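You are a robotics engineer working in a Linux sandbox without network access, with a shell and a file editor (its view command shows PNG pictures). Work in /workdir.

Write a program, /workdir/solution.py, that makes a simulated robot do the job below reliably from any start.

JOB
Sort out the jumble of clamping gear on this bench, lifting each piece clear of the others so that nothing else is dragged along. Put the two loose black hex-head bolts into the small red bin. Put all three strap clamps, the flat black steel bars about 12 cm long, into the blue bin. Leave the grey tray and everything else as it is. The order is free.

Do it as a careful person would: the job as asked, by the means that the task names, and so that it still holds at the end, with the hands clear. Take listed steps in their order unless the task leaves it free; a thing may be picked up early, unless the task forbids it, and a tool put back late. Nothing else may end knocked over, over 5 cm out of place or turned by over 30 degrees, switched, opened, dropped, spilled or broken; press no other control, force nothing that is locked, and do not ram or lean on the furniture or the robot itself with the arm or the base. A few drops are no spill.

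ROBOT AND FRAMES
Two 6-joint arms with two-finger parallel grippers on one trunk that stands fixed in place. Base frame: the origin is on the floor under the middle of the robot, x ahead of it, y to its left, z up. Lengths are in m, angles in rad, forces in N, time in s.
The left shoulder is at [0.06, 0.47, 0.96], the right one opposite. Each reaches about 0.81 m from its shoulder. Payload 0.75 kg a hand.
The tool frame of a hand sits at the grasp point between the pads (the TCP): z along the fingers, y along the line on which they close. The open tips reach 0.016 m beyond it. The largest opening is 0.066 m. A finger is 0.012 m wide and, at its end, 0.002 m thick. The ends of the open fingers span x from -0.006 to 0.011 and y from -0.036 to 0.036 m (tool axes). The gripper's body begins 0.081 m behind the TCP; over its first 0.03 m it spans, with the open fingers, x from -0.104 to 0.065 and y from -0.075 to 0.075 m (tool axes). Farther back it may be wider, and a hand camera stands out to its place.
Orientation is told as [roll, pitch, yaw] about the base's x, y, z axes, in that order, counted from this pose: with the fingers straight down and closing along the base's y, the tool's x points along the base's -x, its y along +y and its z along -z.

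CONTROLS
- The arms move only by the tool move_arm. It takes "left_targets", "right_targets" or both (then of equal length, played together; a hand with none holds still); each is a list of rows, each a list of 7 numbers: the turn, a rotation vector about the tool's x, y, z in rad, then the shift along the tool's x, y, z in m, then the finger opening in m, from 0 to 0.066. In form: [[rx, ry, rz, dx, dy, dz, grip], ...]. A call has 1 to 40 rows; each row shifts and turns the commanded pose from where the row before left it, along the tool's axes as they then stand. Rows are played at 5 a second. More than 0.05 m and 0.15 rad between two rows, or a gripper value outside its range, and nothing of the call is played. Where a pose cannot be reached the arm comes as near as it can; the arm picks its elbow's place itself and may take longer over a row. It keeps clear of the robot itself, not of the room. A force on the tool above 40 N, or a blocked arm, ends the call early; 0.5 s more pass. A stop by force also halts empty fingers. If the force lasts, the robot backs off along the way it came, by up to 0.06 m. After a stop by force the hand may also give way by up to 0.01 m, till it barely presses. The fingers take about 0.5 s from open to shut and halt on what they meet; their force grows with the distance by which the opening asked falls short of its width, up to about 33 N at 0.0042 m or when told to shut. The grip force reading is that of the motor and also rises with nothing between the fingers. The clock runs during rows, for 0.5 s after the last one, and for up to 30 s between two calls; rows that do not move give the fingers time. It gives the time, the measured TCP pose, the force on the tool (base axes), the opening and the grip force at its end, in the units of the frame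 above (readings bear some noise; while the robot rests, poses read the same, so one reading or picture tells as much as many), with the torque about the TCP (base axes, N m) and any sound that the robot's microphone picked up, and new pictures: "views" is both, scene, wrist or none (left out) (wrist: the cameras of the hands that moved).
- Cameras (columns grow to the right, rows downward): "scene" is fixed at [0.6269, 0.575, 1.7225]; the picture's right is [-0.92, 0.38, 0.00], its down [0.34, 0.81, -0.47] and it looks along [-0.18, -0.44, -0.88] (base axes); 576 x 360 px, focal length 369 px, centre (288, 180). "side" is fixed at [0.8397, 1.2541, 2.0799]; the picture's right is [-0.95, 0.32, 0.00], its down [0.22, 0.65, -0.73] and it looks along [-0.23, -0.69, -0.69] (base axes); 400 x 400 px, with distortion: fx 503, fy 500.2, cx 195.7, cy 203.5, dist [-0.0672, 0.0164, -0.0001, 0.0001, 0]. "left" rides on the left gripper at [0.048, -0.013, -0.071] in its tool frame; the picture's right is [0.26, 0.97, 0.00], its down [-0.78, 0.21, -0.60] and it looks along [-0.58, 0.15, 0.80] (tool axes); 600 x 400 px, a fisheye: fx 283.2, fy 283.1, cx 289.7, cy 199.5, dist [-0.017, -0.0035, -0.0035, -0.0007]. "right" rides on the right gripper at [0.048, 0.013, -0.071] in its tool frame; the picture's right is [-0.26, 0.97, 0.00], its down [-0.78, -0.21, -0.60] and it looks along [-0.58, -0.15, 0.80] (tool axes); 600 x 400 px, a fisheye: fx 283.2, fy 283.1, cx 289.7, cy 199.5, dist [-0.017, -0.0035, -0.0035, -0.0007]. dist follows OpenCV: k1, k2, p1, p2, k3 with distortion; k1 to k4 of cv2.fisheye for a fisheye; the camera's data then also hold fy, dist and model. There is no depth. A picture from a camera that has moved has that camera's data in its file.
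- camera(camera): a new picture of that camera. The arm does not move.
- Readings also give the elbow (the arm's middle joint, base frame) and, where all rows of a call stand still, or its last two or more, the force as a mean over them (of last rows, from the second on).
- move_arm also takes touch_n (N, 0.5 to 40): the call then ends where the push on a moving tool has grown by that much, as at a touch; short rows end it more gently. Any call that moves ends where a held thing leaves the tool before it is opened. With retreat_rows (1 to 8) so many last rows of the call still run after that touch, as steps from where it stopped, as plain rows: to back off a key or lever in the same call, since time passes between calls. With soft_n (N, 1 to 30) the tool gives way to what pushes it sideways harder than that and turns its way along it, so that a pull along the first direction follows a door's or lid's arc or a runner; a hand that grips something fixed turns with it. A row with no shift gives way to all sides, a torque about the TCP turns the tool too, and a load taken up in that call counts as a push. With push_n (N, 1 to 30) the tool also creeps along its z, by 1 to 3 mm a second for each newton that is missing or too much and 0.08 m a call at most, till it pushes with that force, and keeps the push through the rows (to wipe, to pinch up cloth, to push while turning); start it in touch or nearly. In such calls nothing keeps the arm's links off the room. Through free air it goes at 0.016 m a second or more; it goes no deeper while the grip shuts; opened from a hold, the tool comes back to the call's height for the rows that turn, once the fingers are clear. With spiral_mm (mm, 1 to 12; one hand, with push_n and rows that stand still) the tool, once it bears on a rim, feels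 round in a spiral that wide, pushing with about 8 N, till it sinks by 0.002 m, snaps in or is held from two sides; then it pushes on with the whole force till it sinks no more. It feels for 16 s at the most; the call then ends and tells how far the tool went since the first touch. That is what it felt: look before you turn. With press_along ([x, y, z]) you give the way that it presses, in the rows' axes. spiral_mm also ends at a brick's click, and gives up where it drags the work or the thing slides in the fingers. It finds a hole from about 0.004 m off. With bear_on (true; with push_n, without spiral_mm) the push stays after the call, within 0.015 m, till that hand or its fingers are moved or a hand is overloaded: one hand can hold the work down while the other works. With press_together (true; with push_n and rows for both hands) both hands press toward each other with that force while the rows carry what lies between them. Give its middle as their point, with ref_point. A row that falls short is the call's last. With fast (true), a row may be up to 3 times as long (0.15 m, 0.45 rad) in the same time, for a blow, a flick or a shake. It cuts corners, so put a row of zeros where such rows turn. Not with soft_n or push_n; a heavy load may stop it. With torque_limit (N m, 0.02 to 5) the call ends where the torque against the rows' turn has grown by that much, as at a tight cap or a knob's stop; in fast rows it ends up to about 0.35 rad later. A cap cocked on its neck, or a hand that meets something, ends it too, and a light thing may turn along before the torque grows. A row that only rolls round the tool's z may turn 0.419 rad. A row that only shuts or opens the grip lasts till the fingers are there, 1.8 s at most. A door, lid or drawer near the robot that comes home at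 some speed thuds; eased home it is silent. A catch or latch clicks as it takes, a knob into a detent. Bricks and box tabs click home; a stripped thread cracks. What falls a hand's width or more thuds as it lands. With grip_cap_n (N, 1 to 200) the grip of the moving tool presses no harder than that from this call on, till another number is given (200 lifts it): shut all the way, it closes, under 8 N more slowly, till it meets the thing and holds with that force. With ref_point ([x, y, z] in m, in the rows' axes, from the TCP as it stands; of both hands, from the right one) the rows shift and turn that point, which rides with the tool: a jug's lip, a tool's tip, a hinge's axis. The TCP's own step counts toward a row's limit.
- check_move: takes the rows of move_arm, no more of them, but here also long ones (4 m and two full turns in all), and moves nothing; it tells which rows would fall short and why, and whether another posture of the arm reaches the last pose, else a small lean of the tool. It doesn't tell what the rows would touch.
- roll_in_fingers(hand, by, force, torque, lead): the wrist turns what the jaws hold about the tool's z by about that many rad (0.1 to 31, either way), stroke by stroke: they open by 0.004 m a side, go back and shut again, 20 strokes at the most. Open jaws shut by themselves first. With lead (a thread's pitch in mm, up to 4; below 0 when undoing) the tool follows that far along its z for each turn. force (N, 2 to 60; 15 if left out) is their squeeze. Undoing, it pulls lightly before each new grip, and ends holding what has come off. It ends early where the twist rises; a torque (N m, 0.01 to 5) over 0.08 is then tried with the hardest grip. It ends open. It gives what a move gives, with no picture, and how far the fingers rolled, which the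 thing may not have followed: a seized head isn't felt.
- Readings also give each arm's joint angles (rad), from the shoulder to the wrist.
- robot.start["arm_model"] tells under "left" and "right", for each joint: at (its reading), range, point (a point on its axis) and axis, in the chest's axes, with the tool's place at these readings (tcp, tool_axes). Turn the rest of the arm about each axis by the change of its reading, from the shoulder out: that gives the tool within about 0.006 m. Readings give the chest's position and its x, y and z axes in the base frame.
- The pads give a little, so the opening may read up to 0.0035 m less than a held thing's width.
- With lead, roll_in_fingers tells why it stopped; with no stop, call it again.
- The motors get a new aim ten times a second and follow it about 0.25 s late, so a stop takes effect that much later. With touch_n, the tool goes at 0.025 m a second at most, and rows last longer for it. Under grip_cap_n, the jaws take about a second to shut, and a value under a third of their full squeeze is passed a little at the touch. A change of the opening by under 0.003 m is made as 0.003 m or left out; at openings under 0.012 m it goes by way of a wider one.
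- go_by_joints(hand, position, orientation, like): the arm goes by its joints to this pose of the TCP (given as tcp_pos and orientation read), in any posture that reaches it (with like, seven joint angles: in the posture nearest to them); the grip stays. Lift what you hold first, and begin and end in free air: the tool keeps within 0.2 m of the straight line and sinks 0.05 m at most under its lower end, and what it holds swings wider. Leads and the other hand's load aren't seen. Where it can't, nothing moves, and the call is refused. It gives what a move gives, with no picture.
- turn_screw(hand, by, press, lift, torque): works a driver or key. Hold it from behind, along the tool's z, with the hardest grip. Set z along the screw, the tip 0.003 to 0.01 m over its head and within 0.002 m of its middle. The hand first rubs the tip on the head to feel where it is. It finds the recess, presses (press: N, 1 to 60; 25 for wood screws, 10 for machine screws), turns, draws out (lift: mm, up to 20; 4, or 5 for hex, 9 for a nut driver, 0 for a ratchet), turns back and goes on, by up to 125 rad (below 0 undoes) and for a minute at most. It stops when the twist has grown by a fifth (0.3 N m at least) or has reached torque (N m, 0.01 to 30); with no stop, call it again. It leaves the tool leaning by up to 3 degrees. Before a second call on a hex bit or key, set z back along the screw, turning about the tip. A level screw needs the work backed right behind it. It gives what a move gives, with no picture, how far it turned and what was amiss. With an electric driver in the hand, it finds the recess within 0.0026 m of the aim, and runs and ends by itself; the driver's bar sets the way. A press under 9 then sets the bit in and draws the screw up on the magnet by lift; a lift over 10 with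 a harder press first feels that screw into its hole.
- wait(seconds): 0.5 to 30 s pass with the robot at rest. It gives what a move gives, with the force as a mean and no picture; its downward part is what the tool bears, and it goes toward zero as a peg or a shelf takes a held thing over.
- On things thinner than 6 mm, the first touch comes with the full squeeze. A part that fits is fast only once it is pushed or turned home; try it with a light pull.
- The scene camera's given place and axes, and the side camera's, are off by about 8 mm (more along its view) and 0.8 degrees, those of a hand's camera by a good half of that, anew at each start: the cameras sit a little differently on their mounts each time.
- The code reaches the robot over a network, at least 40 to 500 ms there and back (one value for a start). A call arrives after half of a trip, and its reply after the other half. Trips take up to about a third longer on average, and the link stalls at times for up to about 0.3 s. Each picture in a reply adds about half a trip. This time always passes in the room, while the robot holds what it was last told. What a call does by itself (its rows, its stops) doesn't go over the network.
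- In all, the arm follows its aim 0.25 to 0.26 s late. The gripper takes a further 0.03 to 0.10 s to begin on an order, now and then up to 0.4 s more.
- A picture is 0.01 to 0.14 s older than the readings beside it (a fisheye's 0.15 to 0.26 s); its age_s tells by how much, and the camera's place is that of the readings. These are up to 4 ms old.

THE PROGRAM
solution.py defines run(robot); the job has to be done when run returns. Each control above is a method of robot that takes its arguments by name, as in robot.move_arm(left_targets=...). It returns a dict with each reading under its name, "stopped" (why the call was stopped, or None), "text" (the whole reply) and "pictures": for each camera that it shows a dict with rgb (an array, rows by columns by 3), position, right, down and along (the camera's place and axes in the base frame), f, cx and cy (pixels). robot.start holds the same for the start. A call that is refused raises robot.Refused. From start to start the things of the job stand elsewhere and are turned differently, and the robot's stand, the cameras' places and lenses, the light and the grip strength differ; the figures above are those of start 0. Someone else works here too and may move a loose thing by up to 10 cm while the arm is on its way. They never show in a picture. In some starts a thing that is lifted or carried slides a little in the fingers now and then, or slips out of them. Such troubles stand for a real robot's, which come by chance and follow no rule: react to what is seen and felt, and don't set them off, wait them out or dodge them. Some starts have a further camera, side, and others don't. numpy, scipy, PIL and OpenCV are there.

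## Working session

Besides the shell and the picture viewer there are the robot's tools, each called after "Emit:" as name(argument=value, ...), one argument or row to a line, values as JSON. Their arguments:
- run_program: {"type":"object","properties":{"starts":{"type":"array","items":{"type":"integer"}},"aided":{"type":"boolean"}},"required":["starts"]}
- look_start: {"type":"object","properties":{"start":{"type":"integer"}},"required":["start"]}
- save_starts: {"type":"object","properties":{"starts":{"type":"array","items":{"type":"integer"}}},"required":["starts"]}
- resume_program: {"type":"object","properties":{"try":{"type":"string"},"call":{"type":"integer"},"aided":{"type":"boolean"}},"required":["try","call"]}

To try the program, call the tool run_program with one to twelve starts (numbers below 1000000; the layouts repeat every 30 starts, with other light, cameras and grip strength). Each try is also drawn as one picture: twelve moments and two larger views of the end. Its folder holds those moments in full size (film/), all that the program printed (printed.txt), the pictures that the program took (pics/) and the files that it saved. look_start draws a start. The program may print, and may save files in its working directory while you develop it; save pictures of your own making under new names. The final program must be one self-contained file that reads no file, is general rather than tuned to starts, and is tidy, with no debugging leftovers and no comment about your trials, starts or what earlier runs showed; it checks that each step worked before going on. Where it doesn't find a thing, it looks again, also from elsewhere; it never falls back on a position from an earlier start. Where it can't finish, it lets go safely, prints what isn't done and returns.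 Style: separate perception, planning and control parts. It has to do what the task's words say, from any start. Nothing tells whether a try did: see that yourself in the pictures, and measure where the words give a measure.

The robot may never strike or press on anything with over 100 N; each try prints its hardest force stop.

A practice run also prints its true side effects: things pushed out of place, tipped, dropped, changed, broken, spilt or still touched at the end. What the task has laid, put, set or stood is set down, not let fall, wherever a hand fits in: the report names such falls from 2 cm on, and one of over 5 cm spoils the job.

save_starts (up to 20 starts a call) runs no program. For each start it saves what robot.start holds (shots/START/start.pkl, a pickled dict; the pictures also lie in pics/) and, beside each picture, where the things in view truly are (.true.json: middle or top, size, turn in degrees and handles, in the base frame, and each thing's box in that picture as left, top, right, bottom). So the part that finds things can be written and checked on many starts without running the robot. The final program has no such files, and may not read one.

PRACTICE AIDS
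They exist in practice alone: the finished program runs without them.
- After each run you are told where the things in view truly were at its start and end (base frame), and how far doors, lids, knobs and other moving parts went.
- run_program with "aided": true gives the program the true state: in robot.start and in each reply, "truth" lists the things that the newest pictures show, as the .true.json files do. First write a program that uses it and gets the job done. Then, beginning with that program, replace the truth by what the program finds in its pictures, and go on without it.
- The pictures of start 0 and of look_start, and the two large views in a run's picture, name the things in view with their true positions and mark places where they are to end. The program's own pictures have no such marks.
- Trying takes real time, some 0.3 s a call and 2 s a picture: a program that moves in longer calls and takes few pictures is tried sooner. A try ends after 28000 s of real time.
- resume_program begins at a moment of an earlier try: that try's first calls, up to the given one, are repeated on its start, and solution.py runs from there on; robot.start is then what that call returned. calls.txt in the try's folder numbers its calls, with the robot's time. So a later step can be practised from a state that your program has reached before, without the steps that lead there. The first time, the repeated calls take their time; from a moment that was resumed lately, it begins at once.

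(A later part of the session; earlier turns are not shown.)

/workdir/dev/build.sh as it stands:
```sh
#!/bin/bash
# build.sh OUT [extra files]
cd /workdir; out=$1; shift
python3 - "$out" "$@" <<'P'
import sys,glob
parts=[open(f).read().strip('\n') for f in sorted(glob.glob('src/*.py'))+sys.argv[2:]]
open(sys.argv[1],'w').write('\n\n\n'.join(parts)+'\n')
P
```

View /tmp/m.png

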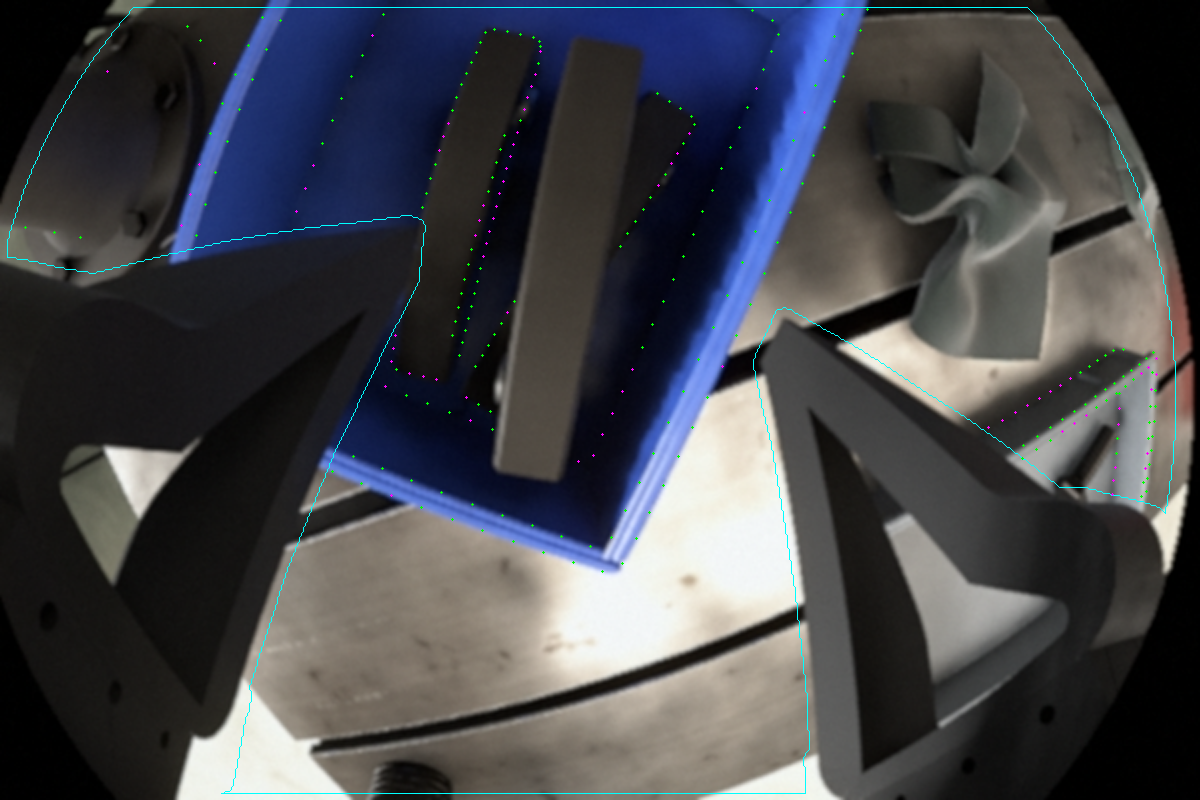

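```bash
cd /workdir; dev/build.sh solution.py; cp solution.py dev/safe_077.py; mkdir -p dev/src_077; cp src/*.py dev/src_077/; python3 -m py_compile solution.py; diff solution.py dev/safe_075.py; awk 'length>100' solution.py | wc -l
```

```text
2256,2260c2256
<         held = hand.pose @ load.pose
<         rest = settled(load.shape, held)
<         if held[2, 3] > rest[2, 3] + 0.03:  # it stands on another piece
<             rest[2, 3] = held[2, 3]
<         self.scene.place(load.piece, rest)
---
>         self.scene.place(load.piece, settled(load.shape, hand.pose @ load.pose))
0
```

Emit:
run_program(
  starts=[318,319,320,321,322,324,325,326,327,328,330,331],
)

```text
start 318: the program ran to its end; ended at 470 s after 166 calls; force stops 2, the hardest at 40 N; side effects: none; picture: runs/077_start318/film.png
truly, at the start (base frame, m): long hex bolt middle [0.475, -0.135, 0.791], turned -120.0 degrees; reject bin middle [0.506, -0.372, 0.806], turned 137.0 degrees; long hex bolt middle [0.538, -0.13, 0.791], turned -70.0 degrees; strap clamp middle [0.524, 0.047, 0.799], turned 180.0 degrees; parts bin middle [0.704, 0.229, 0.812], turned 138.0 degrees; strap clamp middle [0.475, -0.026, 0.799], turned -90.0 degrees; strap clamp middle [0.538, -0.026, 0.799], turned -90.0 degrees; report tray middle [0.505, -0.06, 0.793], turned -90.0 degrees; first bench front tapping arm lower bar middle [0.393, -0.05, 1.335], turned to -0.0 degrees (shut 9.0, open -56.0); empty tap holder middle [0.09, 0.098, 1.273], turned 180.0 degrees; first bench front tapping arm gas spring rod middle [0.554, -0.066, 1.283], turned to -0.0 degrees (shut -80.0, open 80.0); first bench front tapping arm elbow middle [0.609, -0.155, 1.24], turned to -0.0 degrees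 (shut -64.0, open 236.0); empty tap holder middle [0.495, 0.34, 0.813], turned 180.0 degrees; first bench front tapping arm chuck middle [0.09, 0.098, 1.31], turned to -0.0 degrees (shut 0.0, open 360.0); first bench front tapping arm gas spring middle [0.463, -0.021, 1.385], slid to -0.0 (shut -0.12, open 0.12); first bench front tapping arm upper bar middle [0.396, -0.051, 1.431], turned to -0.0 degrees (shut -61.0, open 14.0)
truly, at the end (base frame, m): long hex bolt middle [0.523, -0.353, 0.787], turned 147.0 degrees; reject bin middle [0.504, -0.373, 0.806], turned 137.0 degrees; long hex bolt middle [0.487, -0.389, 0.792], turned -60.0 degrees; strap clamp middle [0.749, 0.272, 0.799], turned 148.0 degrees; parts bin middle [0.704, 0.229, 0.812], turned 138.0 degrees; strap clamp middle [0.666, 0.183, 0.799], turned -50.0 degrees; strap clamp middle [0.696, 0.215, 0.799], turned -50.0 degrees; empty tap holder middle [0.495, 0.34, 0.813], turned 180.0 degrees; setting block middle [0.725, -0.39, 0.802], turned -132.0 degrees; shop rag middle [0.717, -0.259, 0.789], its own corners [[0.756, -0.19, 0.787], [0.67, -0.243, 0.777], [0.745, -0.331, 0.777], [0.661, -0.248, 0.777]], 40% lying open; first bench rear tapping arm housing middle [0.72, -0.62, 1.095], turned to 0.0 degrees (shut -110.0, open 110.0); first bench right drawer middle [0.55, -0.266, 0.602], slid to 0.0 (shut 0.0, open 0.38); report tray middle [0.505, -0.06, 0.793], turned -90.0 degrees; first bench front tapping arm elbow middle [0.609, -0.155, 1.24], turned to -0.0 degrees (shut -64.0, open 236.0); first bench left drawer middle [0.55, 0.166, 0.602], slid to 0.0 (shut 0.0, open 0.38); adjustable wrench middle [0.837, -0.227, 0.784], turned -140.0 degrees
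truly, parts that move: first bench front tapping arm lower bar turns from 9 (shut) to -56 (open) degrees: -0 at the start, -0 to -0 on the way, -0 at the end; first bench front tapping arm gas spring rod turns from -80 (shut) to 80 (open) degrees: -0 at the start, -0 to -0 on the way, -0 at the end; first bench front tapping arm elbow turns from -64 (shut) to 236 (open) degrees: -0 at the start, -0 to -0 on the way, -0 at the end; first bench front tapping arm chuck turns from 0 (shut) to 360 (open) degrees: -0 at the start, -0 to -0 on the way, -0 at the end; first bench front tapping arm gas spring slides from -120 (shut) to 120 (open) mm: -0 at the start, -0 to -0 on the way, -0 at the end; first bench front tapping arm upper bar turns from -61 (shut) to 14 (open) degrees: -0 at the start, -0 to -0 on the way, -0 at the end; first bench rear tapping arm housing turns from -110 (shut) to 110 (open) degrees: 0 at the start, 0 to 0 on the way, 0 at the end; first bench right drawer slides from 0 (shut) to 380 (open) mm: 0 at the start, 0 to 0 on the way, 0 at the end
Setback: the strap clamp slipped out
Setback: the bolt slipped out

start 319: the program ran to its end; ended at 377 s after 132 calls; force stops 0; side effects: none; picture: runs/077_start319/film.png
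truly, at the start (base frame, m): long hex bolt middle [0.425, -0.085, 0.791], turned -120.0 degrees; reject bin middle [0.39, -0.237, 0.806], turned 170.0 degrees; long hex bolt middle [0.488, -0.08, 0.791], turned -70.0 degrees; strap clamp middle [0.474, 0.097, 0.799], turned 180.0 degrees; parts bin middle [0.681, 0.21, 0.812], turned 166.0 degrees; strap clamp middle [0.425, 0.024, 0.799], turned -90.0 degrees; strap clamp middle [0.488, 0.024, 0.799], turned -90.0 degrees; first bench front tapping arm lower bar middle [0.343, 0.0, 1.335], turned to -0.0 degrees (shut 9.0, open -56.0); first bench front tapping arm elbow middle [0.559, -0.105, 1.24], turned to -0.0 degrees (shut -64.0, open 236.0); report tray middle [0.455, -0.01, 0.793], turned -90.0 degrees; first bench front tapping arm gas spring rod middle [0.504, -0.016, 1.283], turned to -0.0 degrees (shut -80.0, open 80.0); empty tap holder middle [0.04, 0.149, 1.273], turned -180.0 degrees; first bench front tapping arm gas spring middle [0.413, 0.029, 1.385], slid to -0.0 (shut -0.12, open 0.12); first bench front tapping arm chuck middle [0.04, 0.149, 1.31], turned to -0.0 degrees (shut 0.0, open 360.0); first bench front tapping arm upper bar middle [0.347, -0.001, 1.431], turned to -0.0 degrees (shut -61.0, open 14.0); empty tap holder middle [0.445, 0.39, 0.813], turned 180.0 degrees
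truly, at the end (base frame, m): long hex bolt middle [0.395, -0.216, 0.792], turned -13.0 degrees; reject bin middle [0.39, -0.239, 0.806], turned 169.0 degrees; long hex bolt middle [0.386, -0.261, 0.792], turned -31.0 degrees; strap clamp middle [0.696, 0.27, 0.799], turned 166.0 degrees; parts bin middle [0.681, 0.21, 0.812], turned 166.0 degrees; strap clamp middle [0.665, 0.15, 0.799], turned -34.0 degrees; strap clamp middle [0.686, 0.228, 0.799], turned -30.0 degrees; empty tap holder middle [0.445, 0.39, 0.813], turned 180.0 degrees; setting block middle [0.675, -0.34, 0.802], turned -132.0 degrees; first bench rear tapping arm housing middle [0.67, -0.57, 1.095], turned to 0.0 degrees (shut -110.0, open 110.0); shop rag middle [0.667, -0.209, 0.789], its own corners [[0.706, -0.14, 0.787], [0.62, -0.192, 0.777], [0.695, -0.28, 0.777], [0.611, -0.197, 0.777]], 40% lying open; first bench right drawer middle [0.5, -0.216, 0.602], slid to 0.0 (shut 0.0, open 0.38); first bench front tapping arm housing middle [0.707, 0.145, 1.095], turned to 0.0 degrees (shut -110.0, open 110.0); first bench left drawer middle [0.5, 0.216, 0.602], slid to 0.0 (shut 0.0, open 0.38); first bench rear tapping arm power switch middle [0.768, -0.449, 1.19], turned to 0.0 degrees (shut 0.0, open 90.0); adjustable wrench middle [0.787, -0.177, 0.784], turned -140.0 degrees
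truly, parts that move: first bench front tapping arm lower bar turns from 9 (shut) to -56 (open) degrees: -0 at the start, -0 to -0 on the way, -0 at the end; first bench front tapping arm elbow turns from -64 (shut) to 236 (open) degrees: -0 at the start, -0 to -0 on the way, -0 at the end; first bench front tapping arm gas spring rod turns from -80 (shut) to 80 (open) degrees: -0 at the start, -0 to -0 on the way, -0 at the end; first bench front tapping arm gas spring slides from -120 (shut) to 120 (open) mm: -0 at the start, -0 to -0 on the way, -0 at the end; first bench front tapping arm chuck turns from 0 (shut) to 360 (open) degrees: -0 at the start, -0 to -0 on the way, -0 at the end; first bench front tapping arm upper bar turns from -61 (shut) to 14 (open) degrees: -0 at the start, -0 to -0 on the way, -0 at the end; first bench rear tapping arm housing turns from -110 (shut) to 110 (open) degrees: 0 at the start, 0 to 0 on the way, 0 at the end; first bench front tapping arm housing turns from -110 (shut) to 110 (open) degrees: 0 at the start, 0 to 0 on the way, 0 at the end

start 320: the program ran to its end; ended at 357 s after 144 calls; force stops 0; side effects: none; picture: runs/077_start320/film.png
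truly, at the start (base frame, m): long hex bolt middle [0.425, -0.085, 0.791], turned -120.0 degrees; reject bin middle [0.417, -0.258, 0.806], turned 19.0 degrees; long hex bolt middle [0.488, -0.08, 0.791], turned -70.0 degrees; strap clamp middle [0.474, 0.097, 0.799], turned 180.0 degrees; parts bin middle [0.588, 0.293, 0.812], turned -3.0 degrees; strap clamp middle [0.425, 0.024, 0.799], turned -90.0 degrees; strap clamp middle [0.488, 0.024, 0.799], turned -90.0 degrees; report tray middle [0.455, -0.01, 0.793], turned -90.0 degrees; first bench front tapping arm elbow middle [0.559, -0.105, 1.24], turned to -0.0 degrees (shut -64.0, open 236.0); first bench front tapping arm gas spring rod middle [0.504, -0.016, 1.283], turned to -0.0 degrees (shut -80.0, open 80.0); first bench front tapping arm lower bar middle [0.343, 0.0, 1.335], turned to -0.0 degrees (shut 9.0, open -56.0); empty tap holder middle [0.445, 0.39, 0.813], turned 180.0 degrees; empty tap holder middle [0.04, 0.149, 1.273], turned -180.0 degrees; first bench front tapping arm gas spring middle [0.413, 0.029, 1.385], slid to -0.0 (shut -0.12, open 0.12); first bench front tapping arm housing middle [0.707, 0.145, 1.095], turned to 0.0 degrees (shut -110.0, open 110.0); first bench front tapping arm chuck middle [0.04, 0.149, 1.31], turned to -0.0 degrees (shut 0.0, open 360.0)
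truly, at the end (base frame, m): long hex bolt middle [0.426, -0.273, 0.791], turned -169.0 degrees; reject bin middle [0.417, -0.258, 0.806], turned 19.0 degrees; long hex bolt middle [0.409, -0.239, 0.791], turned 0.0 degrees; strap clamp middle [0.587, 0.325, 0.799], turned -101.0 degrees; parts bin middle [0.587, 0.293, 0.812], turned -3.0 degrees; strap clamp middle [0.542, 0.269, 0.799], turned -83.0 degrees; strap clamp middle [0.63, 0.258, 0.799], turned -76.0 degrees; empty tap holder middle [0.445, 0.39, 0.813], turned 180.0 degrees; setting block middle [0.675, -0.34, 0.802], turned -132.0 degrees; first bench rear tapping arm housing middle [0.67, -0.57, 1.095], turned to 0.0 degrees (shut -110.0, open 110.0); shop rag middle [0.667, -0.209, 0.789], its own corners [[0.706, -0.14, 0.787], [0.62, -0.192, 0.777], [0.695, -0.28, 0.777], [0.611, -0.197, 0.777]], 40% lying open; first bench front tapping arm housing middle [0.707, 0.145, 1.095], turned to 0.0 degrees (shut -110.0, open 110.0); first bench rear tapping arm power switch middle [0.768, -0.449, 1.19], turned to 0.0 degrees (shut 0.0, open 90.0); adjustable wrench middle [0.787, -0.177, 0.784], turned -140.0 degrees; first bench front tapping arm power switch middle [0.783, 0.28, 1.19], turned to 0.0 degrees (shut 0.0, open 90.0); report tray middle [0.455, -0.01, 0.793], turned -90.0 degrees
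truly, parts that move: first bench front tapping arm elbow turns from -64 (shut) to 236 (open) degrees: -0 at the start, -0 to -0 on the way, -0 at the end; first bench front tapping arm gas spring rod turns from -80 (shut) to 80 (open) degrees: -0 at the start, -0 to -0 on the way, -0 at the end; first bench front tapping arm lower bar turns from 9 (shut) to -56 (open) degrees: -0 at the start, -0 to -0 on the way, -0 at the end; first bench front tapping arm gas spring slides from -120 (shut) to 120 (open) mm: -0 at the start, -0 to -0 on the way, -0 at the end; first bench front tapping arm housing turns from -110 (shut) to 110 (open) degrees: 0 at the start, 0 to 0 on the way, 0 at the end; first bench front tapping arm chuck turns from 0 (shut) to 360 (open) degrees: -0 at the start, -0 to -0 on the way, -0 at the end; first bench rear tapping arm housing turns from -110 (shut) to 110 (open) degrees: 0 at the start, 0 to 0 on the way, 0 at the end; first bench left drawer slides from 0 (shut) to 380 (open) mm: 0 at the start, 0 to 0 on the way, 0 at the end
Setback: the strap clamp slipped out

start 321: the program ran to its end; ended at 306 s after 134 calls; force stops 0; side effects: none; picture: runs/077_start321/film.png
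truly, at the start (base frame, m): long hex bolt middle [0.425, -0.085, 0.791], turned -120.0 degrees; reject bin middle [0.399, -0.297, 0.806], turned -148.0 degrees; long hex bolt middle [0.488, -0.08, 0.791], turned -70.0 degrees; strap clamp middle [0.474, 0.097, 0.799], turned 180.0 degrees; parts bin middle [0.597, 0.337, 0.812], turned 87.0 degrees; strap clamp middle [0.425, 0.024, 0.799], turned -90.0 degrees; strap clamp middle [0.488, 0.024, 0.799], turned -90.0 degrees; first bench front tapping arm lower bar middle [0.343, 0.0, 1.335], turned to -0.0 degrees (shut 9.0, open -56.0); first bench front tapping arm gas spring rod middle [0.504, -0.016, 1.283], turned to -0.0 degrees (shut -80.0, open 80.0); empty tap holder middle [0.445, 0.39, 0.813], turned 180.0 degrees; first bench front tapping arm elbow middle [0.559, -0.105, 1.24], turned to -0.0 degrees (shut -64.0, open 236.0); first bench front tapping arm gas spring middle [0.413, 0.029, 1.385], slid to -0.0 (shut -0.12, open 0.12); report tray middle [0.455, -0.01, 0.793], turned -90.0 degrees; first bench front tapping arm housing middle [0.707, 0.145, 1.095], turned to 0.0 degrees (shut -110.0, open 110.0); first bench front tapping arm upper bar middle [0.347, -0.001, 1.431], turned to -0.0 degrees (shut -61.0, open 14.0); empty tap holder middle [0.04, 0.148, 1.273], turned 180.0 degrees
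truly, at the end (base frame, m): long hex bolt middle [0.408, -0.312, 0.792], turned -147.0 degrees; reject bin middle [0.399, -0.297, 0.806], turned -148.0 degrees; long hex bolt middle [0.389, -0.28, 0.791], turned 13.0 degrees; strap clamp middle [0.578, 0.337, 0.799], turned -94.0 degrees; parts bin middle [0.597, 0.337, 0.812], turned 87.0 degrees; strap clamp middle [0.618, 0.332, 0.799], turned -85.0 degrees; strap clamp middle [0.664, 0.328, 0.799], turned -74.0 degrees; empty tap holder middle [0.445, 0.39, 0.813], turned 180.0 degrees; setting block middle [0.675, -0.34, 0.802], turned -132.0 degrees; first bench rear tapping arm housing middle [0.67, -0.57, 1.095], turned to 0.0 degrees (shut -110.0, open 110.0); shop rag middle [0.667, -0.209, 0.789], its own corners [[0.706, -0.14, 0.787], [0.62, -0.193, 0.777], [0.695, -0.281, 0.777], [0.611, -0.198, 0.777]], 40% lying open; first bench front tapping arm housing middle [0.707, 0.145, 1.095], turned to 0.0 degrees (shut -110.0, open 110.0); first bench rear tapping arm power switch middle [0.767, -0.45, 1.19], turned to 0.0 degrees (shut 0.0, open 90.0); adjustable wrench middle [0.787, -0.177, 0.784], turned -140.0 degrees; first bench front tapping arm power switch middle [0.783, 0.28, 1.19], turned to 0.0 degrees (shut 0.0, open 90.0); report tray middle [0.457, -0.011, 0.793], turned -90.0 degrees
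truly, parts that move: first bench front tapping arm lower bar turns from 9 (shut) to -56 (open) degrees: -0 at the start, -0 to -0 on the way, -0 at the end; first bench front tapping arm gas spring rod turns from -80 (shut) to 80 (open) degrees: -0 at the start, -0 to -0 on the way, -0 at the end; first bench front tapping arm elbow turns from -64 (shut) to 236 (open) degrees: -0 at the start, -0 to -0 on the way, -0 at the end; first bench front tapping arm gas spring slides from -120 (shut) to 120 (open) mm: -0 at the start, -0 to -0 on the way, -0 at the end; first bench front tapping arm housing turns from -110 (shut) to 110 (open) degrees: 0 at the start, 0 to 0 on the way, 0 at the end; first bench front tapping arm upper bar turns from -61 (shut) to 14 (open) degrees: -0 at the start, -0 to -0 on the way, -0 at the end; first bench rear tapping arm housing turns from -110 (shut) to 110 (open) degrees: 0 at the start, 0 to 0 on the way, 0 at the end; first bench left drawer slides from 0 (shut) to 380 (open) mm: 0 at the start, 0 to 0 on the way, 0 at the end

start 322: the program ran to its end; ended at 477 s after 159 calls; force stops 0; side effects: none; picture: runs/077_start322/film.png
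truly, at the start (base frame, m): long hex bolt middle [0.375, -0.035, 0.791], turned -120.0 degrees; reject bin middle [0.369, -0.274, 0.806], turned -133.0 degrees; long hex bolt middle [0.438, -0.03, 0.791], turned -70.0 degrees; strap clamp middle [0.424, 0.147, 0.799], turned 180.0 degrees; parts bin middle [0.601, 0.325, 0.812], turned -32.0 degrees; strap clamp middle [0.375, 0.074, 0.799], turned -90.0 degrees; strap clamp middle [0.438, 0.074, 0.799], turned -90.0 degrees; first bench front tapping arm elbow middle [0.509, -0.055, 1.24], turned to -0.0 degrees (shut -64.0, open 236.0); report tray middle [0.405, 0.04, 0.793], turned -90.0 degrees; first bench front tapping arm gas spring rod middle [0.454, 0.034, 1.283], turned to -0.0 degrees (shut -80.0, open 80.0); first bench front tapping arm lower bar middle [0.293, 0.05, 1.335], turned to -0.0 degrees (shut 9.0, open -56.0); first bench front tapping arm housing middle [0.657, 0.195, 1.095], turned to 0.0 degrees (shut -110.0, open 110.0); first bench front tapping arm gas spring middle [0.363, 0.079, 1.385], slid to -0.0 (shut -0.12, open 0.12); empty tap holder middle [0.395, 0.44, 0.813], turned 180.0 degrees; shop rag middle [0.617, -0.159, 0.789], its own corners [[0.656, -0.09, 0.787], [0.57, -0.142, 0.777], [0.645, -0.23, 0.777], [0.561, -0.147, 0.777]], 40% lying open; shop rag middle [0.617, 0.049, 0.787], its own corners [[0.665, 0.082, 0.777], [0.585, 0.039, 0.777], [0.52, 0.01, 0.777], [0.692, 0.0, 0.777]], 49% lying open
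truly, at the end (base frame, m): long hex bolt middle [0.386, -0.287, 0.792], turned -152.0 degrees; reject bin middle [0.371, -0.275, 0.806], turned -134.0 degrees; long hex bolt middle [0.353, -0.255, 0.792], turned -112.0 degrees; strap clamp middle [0.593, 0.306, 0.799], turned -52.0 degrees; parts bin middle [0.601, 0.325, 0.812], turned -32.0 degrees; strap clamp middle [0.569, 0.271, 0.799], turned -52.0 degrees; strap clamp middle [0.614, 0.34, 0.799], turned -52.0 degrees; empty tap holder middle [0.395, 0.44, 0.813], turned 180.0 degrees; setting block middle [0.625, -0.29, 0.802], turned -132.0 degrees; first bench rear tapping arm housing middle [0.62, -0.52, 1.095], turned to 0.0 degrees (shut -110.0, open 110.0); shop rag middle [0.617, -0.159, 0.789], its own corners [[0.656, -0.09, 0.787], [0.57, -0.142, 0.777], [0.645, -0.23, 0.777], [0.561, -0.147, 0.777]], 40% lying open; first bench front tapping arm housing middle [0.657, 0.195, 1.095], turned to 0.0 degrees (shut -110.0, open 110.0); first bench left drawer middle [0.45, 0.266, 0.602], slid to 0.0 (shut 0.0, open 0.38); first bench front tapping arm power switch middle [0.733, 0.33, 1.19], turned to 0.0 degrees (shut 0.0, open 90.0); first bench right drawer middle [0.45, -0.166, 0.602], slid to 0.0 (shut 0.0, open 0.38); adjustable wrench middle [0.737, -0.127, 0.784], turned -140.0 degrees
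truly, parts that move: first bench front tapping arm elbow turns from -64 (shut) to 236 (open) degrees: -0 at the start, -0 to -0 on the way, -0 at the end; first bench front tapping arm gas spring rod turns from -80 (shut) to 80 (open) degrees: -0 at the start, -0 to -0 on the way, -0 at the end; first bench front tapping arm lower bar turns from 9 (shut) to -56 (open) degrees: -0 at the start, -0 to -0 on the way, -0 at the end; first bench front tapping arm housing turns from -110 (shut) to 110 (open) degrees: 0 at the start, 0 to 0 on the way, 0 at the end; first bench front tapping arm gas spring slides from -120 (shut) to 120 (open) mm: -0 at the start, -0 to -0 on the way, -0 at the end; first bench rear tapping arm housing turns from -110 (shut) to 110 (open) degrees: 0 at the start, 0 to 0 on the way, 0 at the end; first bench right drawer slides from 0 (shut) to 380 (open) mm: 0 at the start, 0 to 0 on the way, 0 at the end; first bench left drawer slides from 0 (shut) to 380 (open) mm: 0 at the start, 0 to 0 on the way, 0 at the end
Setback: the strap clamp slipped out
Setback: the strap clamp slipped out

start 324: the program ran to its end; ended at 343 s after 131 calls; force stops 0; side effects: none; picture: runs/077_start324/film.png
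truly, at the start (base frame, m): long hex bolt middle [0.375, -0.085, 0.791], turned -120.0 degrees; reject bin middle [0.417, -0.23, 0.806], turned 176.0 degrees; long hex bolt middle [0.438, -0.08, 0.791], turned -70.0 degrees; strap clamp middle [0.424, 0.097, 0.799], turned 180.0 degrees; parts bin middle [0.6, 0.316, 0.812], turned 44.0 degrees; strap clamp middle [0.375, 0.024, 0.799], turned -90.0 degrees; strap clamp middle [0.438, 0.024, 0.799], turned -90.0 degrees; first bench front tapping arm elbow middle [0.509, -0.105, 1.24], turned to -0.0 degrees (shut -64.0, open 236.0); report tray middle [0.405, -0.01, 0.793], turned -90.0 degrees; first bench front tapping arm gas spring rod middle [0.454, -0.016, 1.283], turned to -0.0 degrees (shut -80.0, open 80.0); first bench front tapping arm lower bar middle [0.293, 0.0, 1.335], turned to -0.0 degrees (shut 9.0, open -56.0); first bench front tapping arm housing middle [0.657, 0.145, 1.095], turned to 0.0 degrees (shut -110.0, open 110.0); empty tap holder middle [0.395, 0.39, 0.813], turned 180.0 degrees; first bench front tapping arm gas spring middle [0.363, 0.029, 1.385], slid to -0.0 (shut -0.12, open 0.12); empty tap holder middle [-0.01, 0.149, 1.273], turned 180.0 degrees; shop rag middle [0.617, -0.209, 0.789], its own corners [[0.656, -0.14, 0.787], [0.57, -0.193, 0.777], [0.645, -0.281, 0.777], [0.561, -0.198, 0.777]], 40% lying open
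truly, at the end (base frame, m): long hex bolt middle [0.421, -0.201, 0.792], turned -162.0 degrees; reject bin middle [0.417, -0.229, 0.806], turned 176.0 degrees; long hex bolt middle [0.422, -0.243, 0.79], turned -21.0 degrees; strap clamp middle [0.645, 0.272, 0.799], turned -145.0 degrees; parts bin middle [0.6, 0.316, 0.812], turned 44.0 degrees; strap clamp middle [0.552, 0.36, 0.799], turned -118.0 degrees; strap clamp middle [0.592, 0.329, 0.799], turned -117.0 degrees; empty tap holder middle [0.395, 0.39, 0.813], turned 180.0 degrees; setting block middle [0.625, -0.34, 0.802], turned -132.0 degrees; shop rag middle [0.617, -0.209, 0.789], its own corners [[0.656, -0.14, 0.787], [0.57, -0.193, 0.777], [0.645, -0.281, 0.777], [0.561, -0.198, 0.777]], 40% lying open; first bench rear tapping arm housing middle [0.62, -0.57, 1.095], turned to 0.0 degrees (shut -110.0, open 110.0); adjustable wrench middle [0.737, -0.177, 0.784], turned -140.0 degrees; first bench right drawer middle [0.45, -0.216, 0.602], slid to 0.0 (shut 0.0, open 0.38); first bench front tapping arm housing middle [0.657, 0.145, 1.095], turned to 0.0 degrees (shut -110.0, open 110.0); report tray middle [0.405, -0.01, 0.793], turned -90.0 degrees; first bench rear tapping arm power switch middle [0.717, -0.45, 1.19], turned to 0.0 degrees (shut 0.0, open 90.0)
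truly, parts that move: first bench front tapping arm elbow turns from -64 (shut) to 236 (open) degrees: -0 at the start, -0 to -0 on the way, -0 at the end; first bench front tapping arm gas spring rod turns from -80 (shut) to 80 (open) degrees: -0 at the start, -0 to -0 on the way, -0 at the end; first bench front tapping arm lower bar turns from 9 (shut) to -56 (open) degrees: -0 at the start, -0 to -0 on the way, -0 at the end; first bench front tapping arm housing turns from -110 (shut) to 110 (open) degrees: 0 at the start, 0 to 0 on the way, 0 at the end; first bench front tapping arm gas spring slides from -120 (shut) to 120 (open) mm: -0 at the start, -0 to -0 on the way, -0 at the end; first bench rear tapping arm housing turns from -110 (shut) to 110 (open) degrees: 0 at the start, 0 to 0 on the way, 0 at the end; first bench right drawer slides from 0 (shut) to 380 (open) mm: 0 at the start, 0 to 0 on the way, 0 at the end; first bench left drawer slides from 0 (shut) to 380 (open) mm: 0 at the start, 0 to 0 on the way, 0 at the end

start 325: the program ran to its end; ended at 403 s after 147 calls; force stops 0; side effects: none; picture: runs/077_start325/film.png
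truly, at the start (base frame, m): long hex bolt middle [0.425, -0.135, 0.791], turned -120.0 degrees; reject bin middle [0.426, -0.398, 0.806], turned 101.0 degrees; long hex bolt middle [0.488, -0.13, 0.791], turned -70.0 degrees; strap clamp middle [0.474, 0.047, 0.799], turned 180.0 degrees; parts bin middle [0.622, 0.265, 0.812], turned 6.0 degrees; strap clamp middle [0.425, -0.026, 0.799], turned -90.0 degrees; strap clamp middle [0.488, -0.026, 0.799], turned -90.0 degrees; empty tap holder middle [0.04, 0.099, 1.273], turned -180.0 degrees; report tray middle [0.455, -0.06, 0.793], turned -90.0 degrees; first bench front tapping arm lower bar middle [0.343, -0.05, 1.335], turned to -0.0 degrees (shut 9.0, open -56.0); first bench front tapping arm elbow middle [0.559, -0.155, 1.24], turned to -0.0 degrees (shut -64.0, open 236.0); first bench front tapping arm chuck middle [0.04, 0.099, 1.31], turned to -0.0 degrees (shut 0.0, open 360.0); first bench front tapping arm gas spring rod middle [0.504, -0.066, 1.283], turned to -0.0 degrees (shut -80.0, open 80.0); first bench front tapping arm gas spring middle [0.413, -0.021, 1.385], slid to -0.0 (shut -0.12, open 0.12); first bench front tapping arm upper bar middle [0.347, -0.051, 1.431], turned to -0.0 degrees (shut -61.0, open 14.0); empty tap holder middle [0.445, 0.34, 0.813], turned 180.0 degrees
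truly, at the end (base frame, m): long hex bolt middle [0.451, -0.391, 0.792], turned -78.0 degrees; reject bin middle [0.426, -0.398, 0.806], turned 101.0 degrees; long hex bolt middle [0.402, -0.398, 0.792], turned -56.0 degrees; strap clamp middle [0.583, 0.29, 0.799], turned -72.0 degrees; parts bin middle [0.619, 0.265, 0.812], turned 7.0 degrees; strap clamp middle [0.656, 0.269, 0.799], turned -79.0 degrees; strap clamp middle [0.624, 0.261, 0.799], turned -78.0 degrees; empty tap holder middle [0.445, 0.34, 0.813], turned 180.0 degrees; setting block middle [0.675, -0.39, 0.802], turned -132.0 degrees; shop rag middle [0.667, -0.259, 0.789], its own corners [[0.706, -0.19, 0.787], [0.62, -0.242, 0.777], [0.695, -0.33, 0.777], [0.611, -0.247, 0.777]], 40% lying open; first bench rear tapping arm housing middle [0.67, -0.62, 1.095], turned to 0.0 degrees (shut -110.0, open 110.0); report tray middle [0.455, -0.06, 0.793], turned -90.0 degrees; adjustable wrench middle [0.787, -0.227, 0.784], turned -140.0 degrees; first bench rear tapping arm power switch middle [0.768, -0.499, 1.19], turned to 0.0 degrees (shut 0.0, open 90.0); first bench front tapping arm elbow middle [0.559, -0.155, 1.24], turned to -0.0 degrees (shut -64.0, open 236.0); first bench left drawer middle [0.5, 0.166, 0.602], slid to 0.0 (shut 0.0, open 0.38)
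truly, parts that move: first bench front tapping arm lower bar turns from 9 (shut) to -56 (open) degrees: -0 at the start, -0 to -0 on the way, -0 at the end; first bench front tapping arm elbow turns from -64 (shut) to 236 (open) degrees: -0 at the start, -0 to -0 on the way, -0 at the end; first bench front tapping arm chuck turns from 0 (shut) to 360 (open) degrees: -0 at the start, -0 to -0 on the way, -0 at the end; first bench front tapping arm gas spring rod turns from -80 (shut) to 80 (open) degrees: -0 at the start, -0 to -0 on the way, -0 at the end; first bench front tapping arm gas spring slides from -120 (shut) to 120 (open) mm: -0 at the start, -0 to -0 on the way, -0 at the end; first bench front tapping arm upper bar turns from -61 (shut) to 14 (open) degrees: -0 at the start, -0 to -0 on the way, -0 at the end; first bench rear tapping arm housing turns from -110 (shut) to 110 (open) degrees: 0 at the start, 0 to 0 on the way, 0 at the end; first bench right drawer slides from 0 (shut) to 380 (open) mm: 0 at the start, 0 to 0 on the way, 0 at the end
Setback: the strap clamp slipped out

start 326: the program ran to its end; ended at 332 s after 133 calls; force stops 0; side effects: none; picture: runs/077_start326/film.png
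truly, at the start (base frame, m): long hex bolt middle [0.375, -0.085, 0.791], turned -120.0 degrees; reject bin middle [0.45, -0.287, 0.806], turned -156.0 degrees; long hex bolt middle [0.438, -0.08, 0.791], turned -70.0 degrees; strap clamp middle [0.424, 0.097, 0.799], turned 180.0 degrees; parts bin middle [0.57, 0.326, 0.812], turned 147.0 degrees; strap clamp middle [0.375, 0.024, 0.799], turned -90.0 degrees; strap clamp middle [0.438, 0.024, 0.799], turned -90.0 degrees; first bench front tapping arm lower bar middle [0.293, 0.0, 1.335], turned to -0.0 degrees (shut 9.0, open -56.0); report tray middle [0.405, -0.01, 0.793], turned -90.0 degrees; first bench front tapping arm gas spring rod middle [0.454, -0.016, 1.283], turned to -0.0 degrees (shut -80.0, open 80.0); first bench front tapping arm gas spring middle [0.363, 0.029, 1.385], slid to -0.0 (shut -0.12, open 0.12); first bench front tapping arm elbow middle [0.509, -0.105, 1.24], turned to -0.0 degrees (shut -64.0, open 236.0); empty tap holder middle [-0.01, 0.149, 1.273], turned 180.0 degrees; first bench front tapping arm housing middle [0.657, 0.145, 1.095], turned to 0.0 degrees (shut -110.0, open 110.0); first bench front tapping arm upper bar middle [0.297, -0.001, 1.431], turned to -0.0 degrees (shut -61.0, open 14.0); first bench front tapping arm chuck middle [-0.01, 0.149, 1.31], turned to -0.0 degrees (shut 0.0, open 360.0)
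truly, at the end (base frame, m): long hex bolt middle [0.442, -0.265, 0.792], turned -154.0 degrees; reject bin middle [0.451, -0.289, 0.806], turned -156.0 degrees; long hex bolt middle [0.465, -0.305, 0.792], turned -133.0 degrees; strap clamp middle [0.556, 0.301, 0.799], turned -123.0 degrees; parts bin middle [0.57, 0.326, 0.812], turned 147.0 degrees; strap clamp middle [0.538, 0.344, 0.799], turned -132.0 degrees; strap clamp middle [0.586, 0.278, 0.799], turned -113.0 degrees; empty tap holder middle [0.395, 0.39, 0.813], turned 180.0 degrees; setting block middle [0.625, -0.34, 0.802], turned -132.0 degrees; first bench rear tapping arm housing middle [0.62, -0.57, 1.095], turned to 0.0 degrees (shut -110.0, open 110.0); shop rag middle [0.617, -0.209, 0.789], its own corners [[0.656, -0.14, 0.787], [0.57, -0.193, 0.777], [0.645, -0.281, 0.777], [0.561, -0.198, 0.777]], 40% lying open; first bench rear tapping arm power switch middle [0.717, -0.45, 1.19], turned to 0.0 degrees (shut 0.0, open 90.0); first bench front tapping arm housing middle [0.657, 0.145, 1.095], turned to 0.0 degrees (shut -110.0, open 110.0); adjustable wrench middle [0.737, -0.177, 0.784], turned -140.0 degrees; first bench right drawer middle [0.45, -0.216, 0.602], slid to 0.0 (shut 0.0, open 0.38); first bench left drawer middle [0.45, 0.216, 0.602], slid to 0.0 (shut 0.0, open 0.38)
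truly, parts that move: first bench front tapping arm lower bar turns from 9 (shut) to -56 (open) degrees: -0 at the start, -0 to -0 on the way, -0 at the end; first bench front tapping arm gas spring rod turns from -80 (shut) to 80 (open) degrees: -0 at the start, -0 to -0 on the way, -0 at the end; first bench front tapping arm gas spring slides from -120 (shut) to 120 (open) mm: -0 at the start, -0 to -0 on the way, -0 at the end; first bench front tapping arm elbow turns from -64 (shut) to 236 (open) degrees: -0 at the start, -0 to -0 on the way, -0 at the end; first bench front tapping arm housing turns from -110 (shut) to 110 (open) degrees: 0 at the start, 0 to 0 on the way, 0 at the end; first bench front tapping arm upper bar turns from -61 (shut) to 14 (open) degrees: -0 at the start, -0 to -0 on the way, -0 at the end; first bench front tapping arm chuck turns from 0 (shut) to 360 (open) degrees: -0 at the start, -0 to -0 on the way, -0 at the end; first bench rear tapping arm housing turns from -110 (shut) to 110 (open) degrees: 0 at the start, 0 to 0 on the way, 0 at the end

start 327: the program ran to its end; ended at 333 s after 140 calls; force stops 0; side effects: none; picture: runs/077_start327/film.png
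truly, at the start (base frame, m): long hex bolt middle [0.375, -0.085, 0.791], turned -120.0 degrees; reject bin middle [0.439, -0.386, 0.806], turned 93.0 degrees; long hex bolt middle [0.438, -0.08, 0.791], turned -70.0 degrees; strap clamp middle [0.424, 0.097, 0.799], turned 180.0 degrees; parts bin middle [0.451, 0.233, 0.812], turned 81.0 degrees; strap clamp middle [0.375, 0.024, 0.799], turned -90.0 degrees; strap clamp middle [0.438, 0.024, 0.799], turned -90.0 degrees; first bench front tapping arm elbow middle [0.509, -0.105, 1.24], turned to -0.0 degrees (shut -64.0, open 236.0); report tray middle [0.405, -0.01, 0.793], turned -90.0 degrees; first bench front tapping arm gas spring rod middle [0.454, -0.016, 1.283], turned to -0.0 degrees (shut -80.0, open 80.0); first bench front tapping arm lower bar middle [0.293, 0.0, 1.335], turned to -0.0 degrees (shut 9.0, open -56.0); first bench front tapping arm housing middle [0.657, 0.145, 1.095], turned to 0.0 degrees (shut -110.0, open 110.0); empty tap holder middle [0.395, 0.39, 0.813], turned 180.0 degrees; first bench front tapping arm gas spring middle [0.363, 0.029, 1.385], slid to -0.0 (shut -0.12, open 0.12); shop rag middle [0.617, -0.209, 0.789], its own corners [[0.656, -0.14, 0.787], [0.57, -0.192, 0.777], [0.645, -0.28, 0.777], [0.561, -0.197, 0.777]], 40% lying open; shop rag middle [0.617, -0.001, 0.787], its own corners [[0.665, 0.032, 0.777], [0.585, -0.011, 0.777], [0.52, -0.04, 0.777], [0.692, -0.05, 0.777]], 49% lying open
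truly, at the end (base frame, m): long hex bolt middle [0.466, -0.385, 0.791], turned -88.0 degrees; reject bin middle [0.439, -0.386, 0.806], turned 93.0 degrees; long hex bolt middle [0.421, -0.382, 0.79], turned -65.0 degrees; strap clamp middle [0.46, 0.224, 0.799], turned -117.0 degrees; parts bin middle [0.522, 0.205, 0.812], turned 81.0 degrees; strap clamp middle [0.542, 0.198, 0.799], turned -98.0 degrees; strap clamp middle [0.501, 0.205, 0.799], turned -114.0 degrees; empty tap holder middle [0.395, 0.39, 0.813], turned 180.0 degrees; setting block middle [0.625, -0.34, 0.802], turned -132.0 degrees; shop rag middle [0.617, -0.209, 0.789], its own corners [[0.656, -0.14, 0.787], [0.57, -0.192, 0.777], [0.645, -0.28, 0.777], [0.561, -0.197, 0.777]], 40% lying open; first bench rear tapping arm housing middle [0.62, -0.57, 1.095], turned to 0.0 degrees (shut -110.0, open 110.0); adjustable wrench middle [0.737, -0.177, 0.784], turned -140.0 degrees; first bench front tapping arm housing middle [0.657, 0.145, 1.095], turned to 0.0 degrees (shut -110.0, open 110.0); report tray middle [0.405, -0.01, 0.793], turned -90.0 degrees; first bench rear tapping arm power switch middle [0.718, -0.449, 1.19], turned to 0.0 degrees (shut 0.0, open 90.0); first bench front tapping arm power switch middle [0.733, 0.28, 1.19], turned to 0.0 degrees (shut 0.0, open 90.0)
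truly, parts that move: first bench front tapping arm elbow turns from -64 (shut) to 236 (open) degrees: -0 at the start, -0 to -0 on the way, -0 at the end; first bench front tapping arm gas spring rod turns from -80 (shut) to 80 (open) degrees: -0 at the start, -0 to -0 on the way, -0 at the end; first bench front tapping arm lower bar turns from 9 (shut) to -56 (open) degrees: -0 at the start, -0 to -0 on the way, -0 at the end; first bench front tapping arm housing turns from -110 (shut) to 110 (open) degrees: 0 at the start, 0 to 0 on the way, 0 at the end; first bench front tapping arm gas spring slides from -120 (shut) to 120 (open) mm: -0 at the start, -0 to -0 on the way, -0 at the end; first bench rear tapping arm housing turns from -110 (shut) to 110 (open) degrees: 0 at the start, 0 to 0 on the way, 0 at the end; first bench right drawer slides from 0 (shut) to 380 (open) mm: 0 at the start, 0 to 0 on the way, 0 at the end; first bench left drawer slides from 0 (shut) to 380 (open) mm: 0 at the start, 0 to 0 on the way, 0 at the end

start 328: the program ran to its end; ended at 461 s after 147 calls; force stops 0; side effects: none; picture: runs/077_start328/film.png
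truly, at the start (base frame, m): long hex bolt middle [0.375, -0.085, 0.791], turned -120.0 degrees; reject bin middle [0.388, -0.269, 0.806], turned 25.0 degrees; long hex bolt middle [0.438, -0.08, 0.791], turned -70.0 degrees; strap clamp middle [0.424, 0.097, 0.799], turned 180.0 degrees; parts bin middle [0.633, 0.182, 0.812], turned 123.0 degrees; strap clamp middle [0.375, 0.024, 0.799], turned -90.0 degrees; strap clamp middle [0.438, 0.024, 0.799], turned -90.0 degrees; first bench front tapping arm elbow middle [0.509, -0.105, 1.24], turned to -0.0 degrees (shut -64.0, open 236.0); first bench front tapping arm lower bar middle [0.293, 0.0, 1.335], turned to -0.0 degrees (shut 9.0, open -56.0); report tray middle [0.405, -0.01, 0.793], turned -90.0 degrees; first bench front tapping arm gas spring rod middle [0.454, -0.016, 1.283], turned to -0.0 degrees (shut -80.0, open 80.0); first bench front tapping arm housing middle [0.657, 0.145, 1.095], turned to 0.0 degrees (shut -110.0, open 110.0); empty tap holder middle [-0.01, 0.149, 1.273], turned -180.0 degrees; first bench front tapping arm upper bar middle [0.297, -0.001, 1.431], turned to -0.0 degrees (shut -61.0, open 14.0); first bench front tapping arm chuck middle [-0.01, 0.149, 1.31], turned to -0.0 degrees (shut 0.0, open 360.0); shop rag middle [0.617, -0.209, 0.789], its own corners [[0.656, -0.14, 0.787], [0.57, -0.192, 0.777], [0.645, -0.28, 0.777], [0.561, -0.197, 0.777]], 40% lying open
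truly, at the end (base frame, m): long hex bolt middle [0.378, -0.244, 0.792], turned -153.0 degrees; reject bin middle [0.389, -0.269, 0.806], turned 25.0 degrees; long hex bolt middle [0.397, -0.287, 0.787], turned -135.0 degrees; strap clamp middle [0.653, 0.19, 0.799], turned 133.0 degrees; parts bin middle [0.633, 0.182, 0.812], turned 123.0 degrees; strap clamp middle [0.584, 0.147, 0.799], turned -57.0 degrees; strap clamp middle [0.62, 0.169, 0.799], turned -37.0 degrees; empty tap holder middle [0.395, 0.39, 0.813], turned 180.0 degrees; setting block middle [0.625, -0.34, 0.802], turned -132.0 degrees; shop rag middle [0.617, -0.209, 0.789], its own corners [[0.656, -0.14, 0.787], [0.57, -0.192, 0.777], [0.645, -0.28, 0.777], [0.561, -0.197, 0.777]], 40% lying open; first bench rear tapping arm housing middle [0.62, -0.57, 1.095], turned to 0.0 degrees (shut -110.0, open 110.0); first bench front tapping arm housing middle [0.657, 0.145, 1.095], turned to 0.0 degrees (shut -110.0, open 110.0); adjustable wrench middle [0.737, -0.177, 0.784], turned -140.0 degrees; report tray middle [0.405, -0.01, 0.793], turned -90.0 degrees; first bench rear tapping arm power switch middle [0.718, -0.449, 1.19], turned to 0.0 degrees (shut 0.0, open 90.0); first bench front tapping arm power switch middle [0.733, 0.28, 1.19], turned to 0.0 degrees (shut 0.0, open 90.0)
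truly, parts that move: first bench front tapping arm elbow turns from -64 (shut) to 236 (open) degrees: -0 at the start, -0 to -0 on the way, -0 at the end; first bench front tapping arm lower bar turns from 9 (shut) to -56 (open) degrees: -0 at the start, -0 to -0 on the way, -0 at the end; first bench front tapping arm gas spring rod turns from -80 (shut) to 80 (open) degrees: -0 at the start, -0 to -0 on the way, -0 at the end; first bench front tapping arm housing turns from -110 (shut) to 110 (open) degrees: 0 at the start, 0 to 0 on the way, 0 at the end; first bench front tapping arm upper bar turns from -61 (shut) to 14 (open) degrees: -0 at the start, -0 to -0 on the way, -0 at the end; first bench front tapping arm chuck turns from 0 (shut) to 360 (open) degrees: -0 at the start, -0 to -0 on the way, -0 at the end; first bench rear tapping arm housing turns from -110 (shut) to 110 (open) degrees: 0 at the start, 0 to 0 on the way, 0 at the end; first bench right drawer slides from 0 (shut) to 380 (open) mm: 0 at the start, 0 to 0 on the way, 0 at the end
Setback: the bolt slipped out

start 330: the program ran to its end; ended at 362 s after 131 calls; force stops 0; side effects: none; picture: runs/077_start330/film.png
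truly, at the start (base frame, m): long hex bolt middle [0.425, -0.085, 0.791], turned -120.0 degrees; reject bin middle [0.435, -0.23, 0.806], turned -171.0 degrees; long hex bolt middle [0.488, -0.08, 0.791], turned -70.0 degrees; strap clamp middle [0.474, 0.097, 0.799], turned 180.0 degrees; parts bin middle [0.64, 0.284, 0.812], turned -160.0 degrees; strap clamp middle [0.425, 0.024, 0.799], turned -90.0 degrees; strap clamp middle [0.488, 0.024, 0.799], turned -90.0 degrees; report tray middle [0.455, -0.01, 0.793], turned -90.0 degrees; first bench front tapping arm elbow middle [0.559, -0.105, 1.24], turned to -0.0 degrees (shut -64.0, open 236.0); first bench front tapping arm lower bar middle [0.343, 0.0, 1.335], turned to -0.0 degrees (shut 9.0, open -56.0); first bench front tapping arm gas spring rod middle [0.504, -0.016, 1.283], turned to -0.0 degrees (shut -80.0, open 80.0); empty tap holder middle [0.04, 0.149, 1.273], turned -180.0 degrees; first bench front tapping arm gas spring middle [0.413, 0.029, 1.385], slid to -0.0 (shut -0.12, open 0.12); empty tap holder middle [0.445, 0.39, 0.813], turned 180.0 degrees; first bench front tapping arm chuck middle [0.04, 0.149, 1.31], turned to -0.0 degrees (shut 0.0, open 360.0); first bench front tapping arm housing middle [0.707, 0.145, 1.095], turned to 0.0 degrees (shut -110.0, open 110.0)
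truly, at the end (base frame, m): long hex bolt middle [0.437, -0.246, 0.791], turned -159.0 degrees; reject bin middle [0.435, -0.23, 0.806], turned -171.0 degrees; long hex bolt middle [0.431, -0.209, 0.792], turned 11.0 degrees; strap clamp middle [0.668, 0.323, 0.799], turned 120.0 degrees; parts bin middle [0.638, 0.284, 0.812], turned -159.0 degrees; strap clamp middle [0.593, 0.296, 0.799], turned -59.0 degrees; strap clamp middle [0.644, 0.283, 0.799], turned -62.0 degrees; empty tap holder middle [0.445, 0.39, 0.813], turned 180.0 degrees; setting block middle [0.675, -0.34, 0.802], turned -132.0 degrees; first bench rear tapping arm housing middle [0.67, -0.57, 1.095], turned to 0.0 degrees (shut -110.0, open 110.0); shop rag middle [0.667, -0.209, 0.789], its own corners [[0.706, -0.14, 0.787], [0.62, -0.192, 0.777], [0.695, -0.28, 0.777], [0.611, -0.197, 0.777]], 40% lying open; first bench right drawer middle [0.5, -0.216, 0.602], slid to 0.0 (shut 0.0, open 0.38); first bench front tapping arm housing middle [0.707, 0.145, 1.095], turned to 0.0 degrees (shut -110.0, open 110.0); first bench left drawer middle [0.5, 0.216, 0.602], slid to 0.0 (shut 0.0, open 0.38); first bench rear tapping arm power switch middle [0.768, -0.449, 1.19], turned to 0.0 degrees (shut 0.0, open 90.0); adjustable wrench middle [0.787, -0.177, 0.784], turned -140.0 degrees
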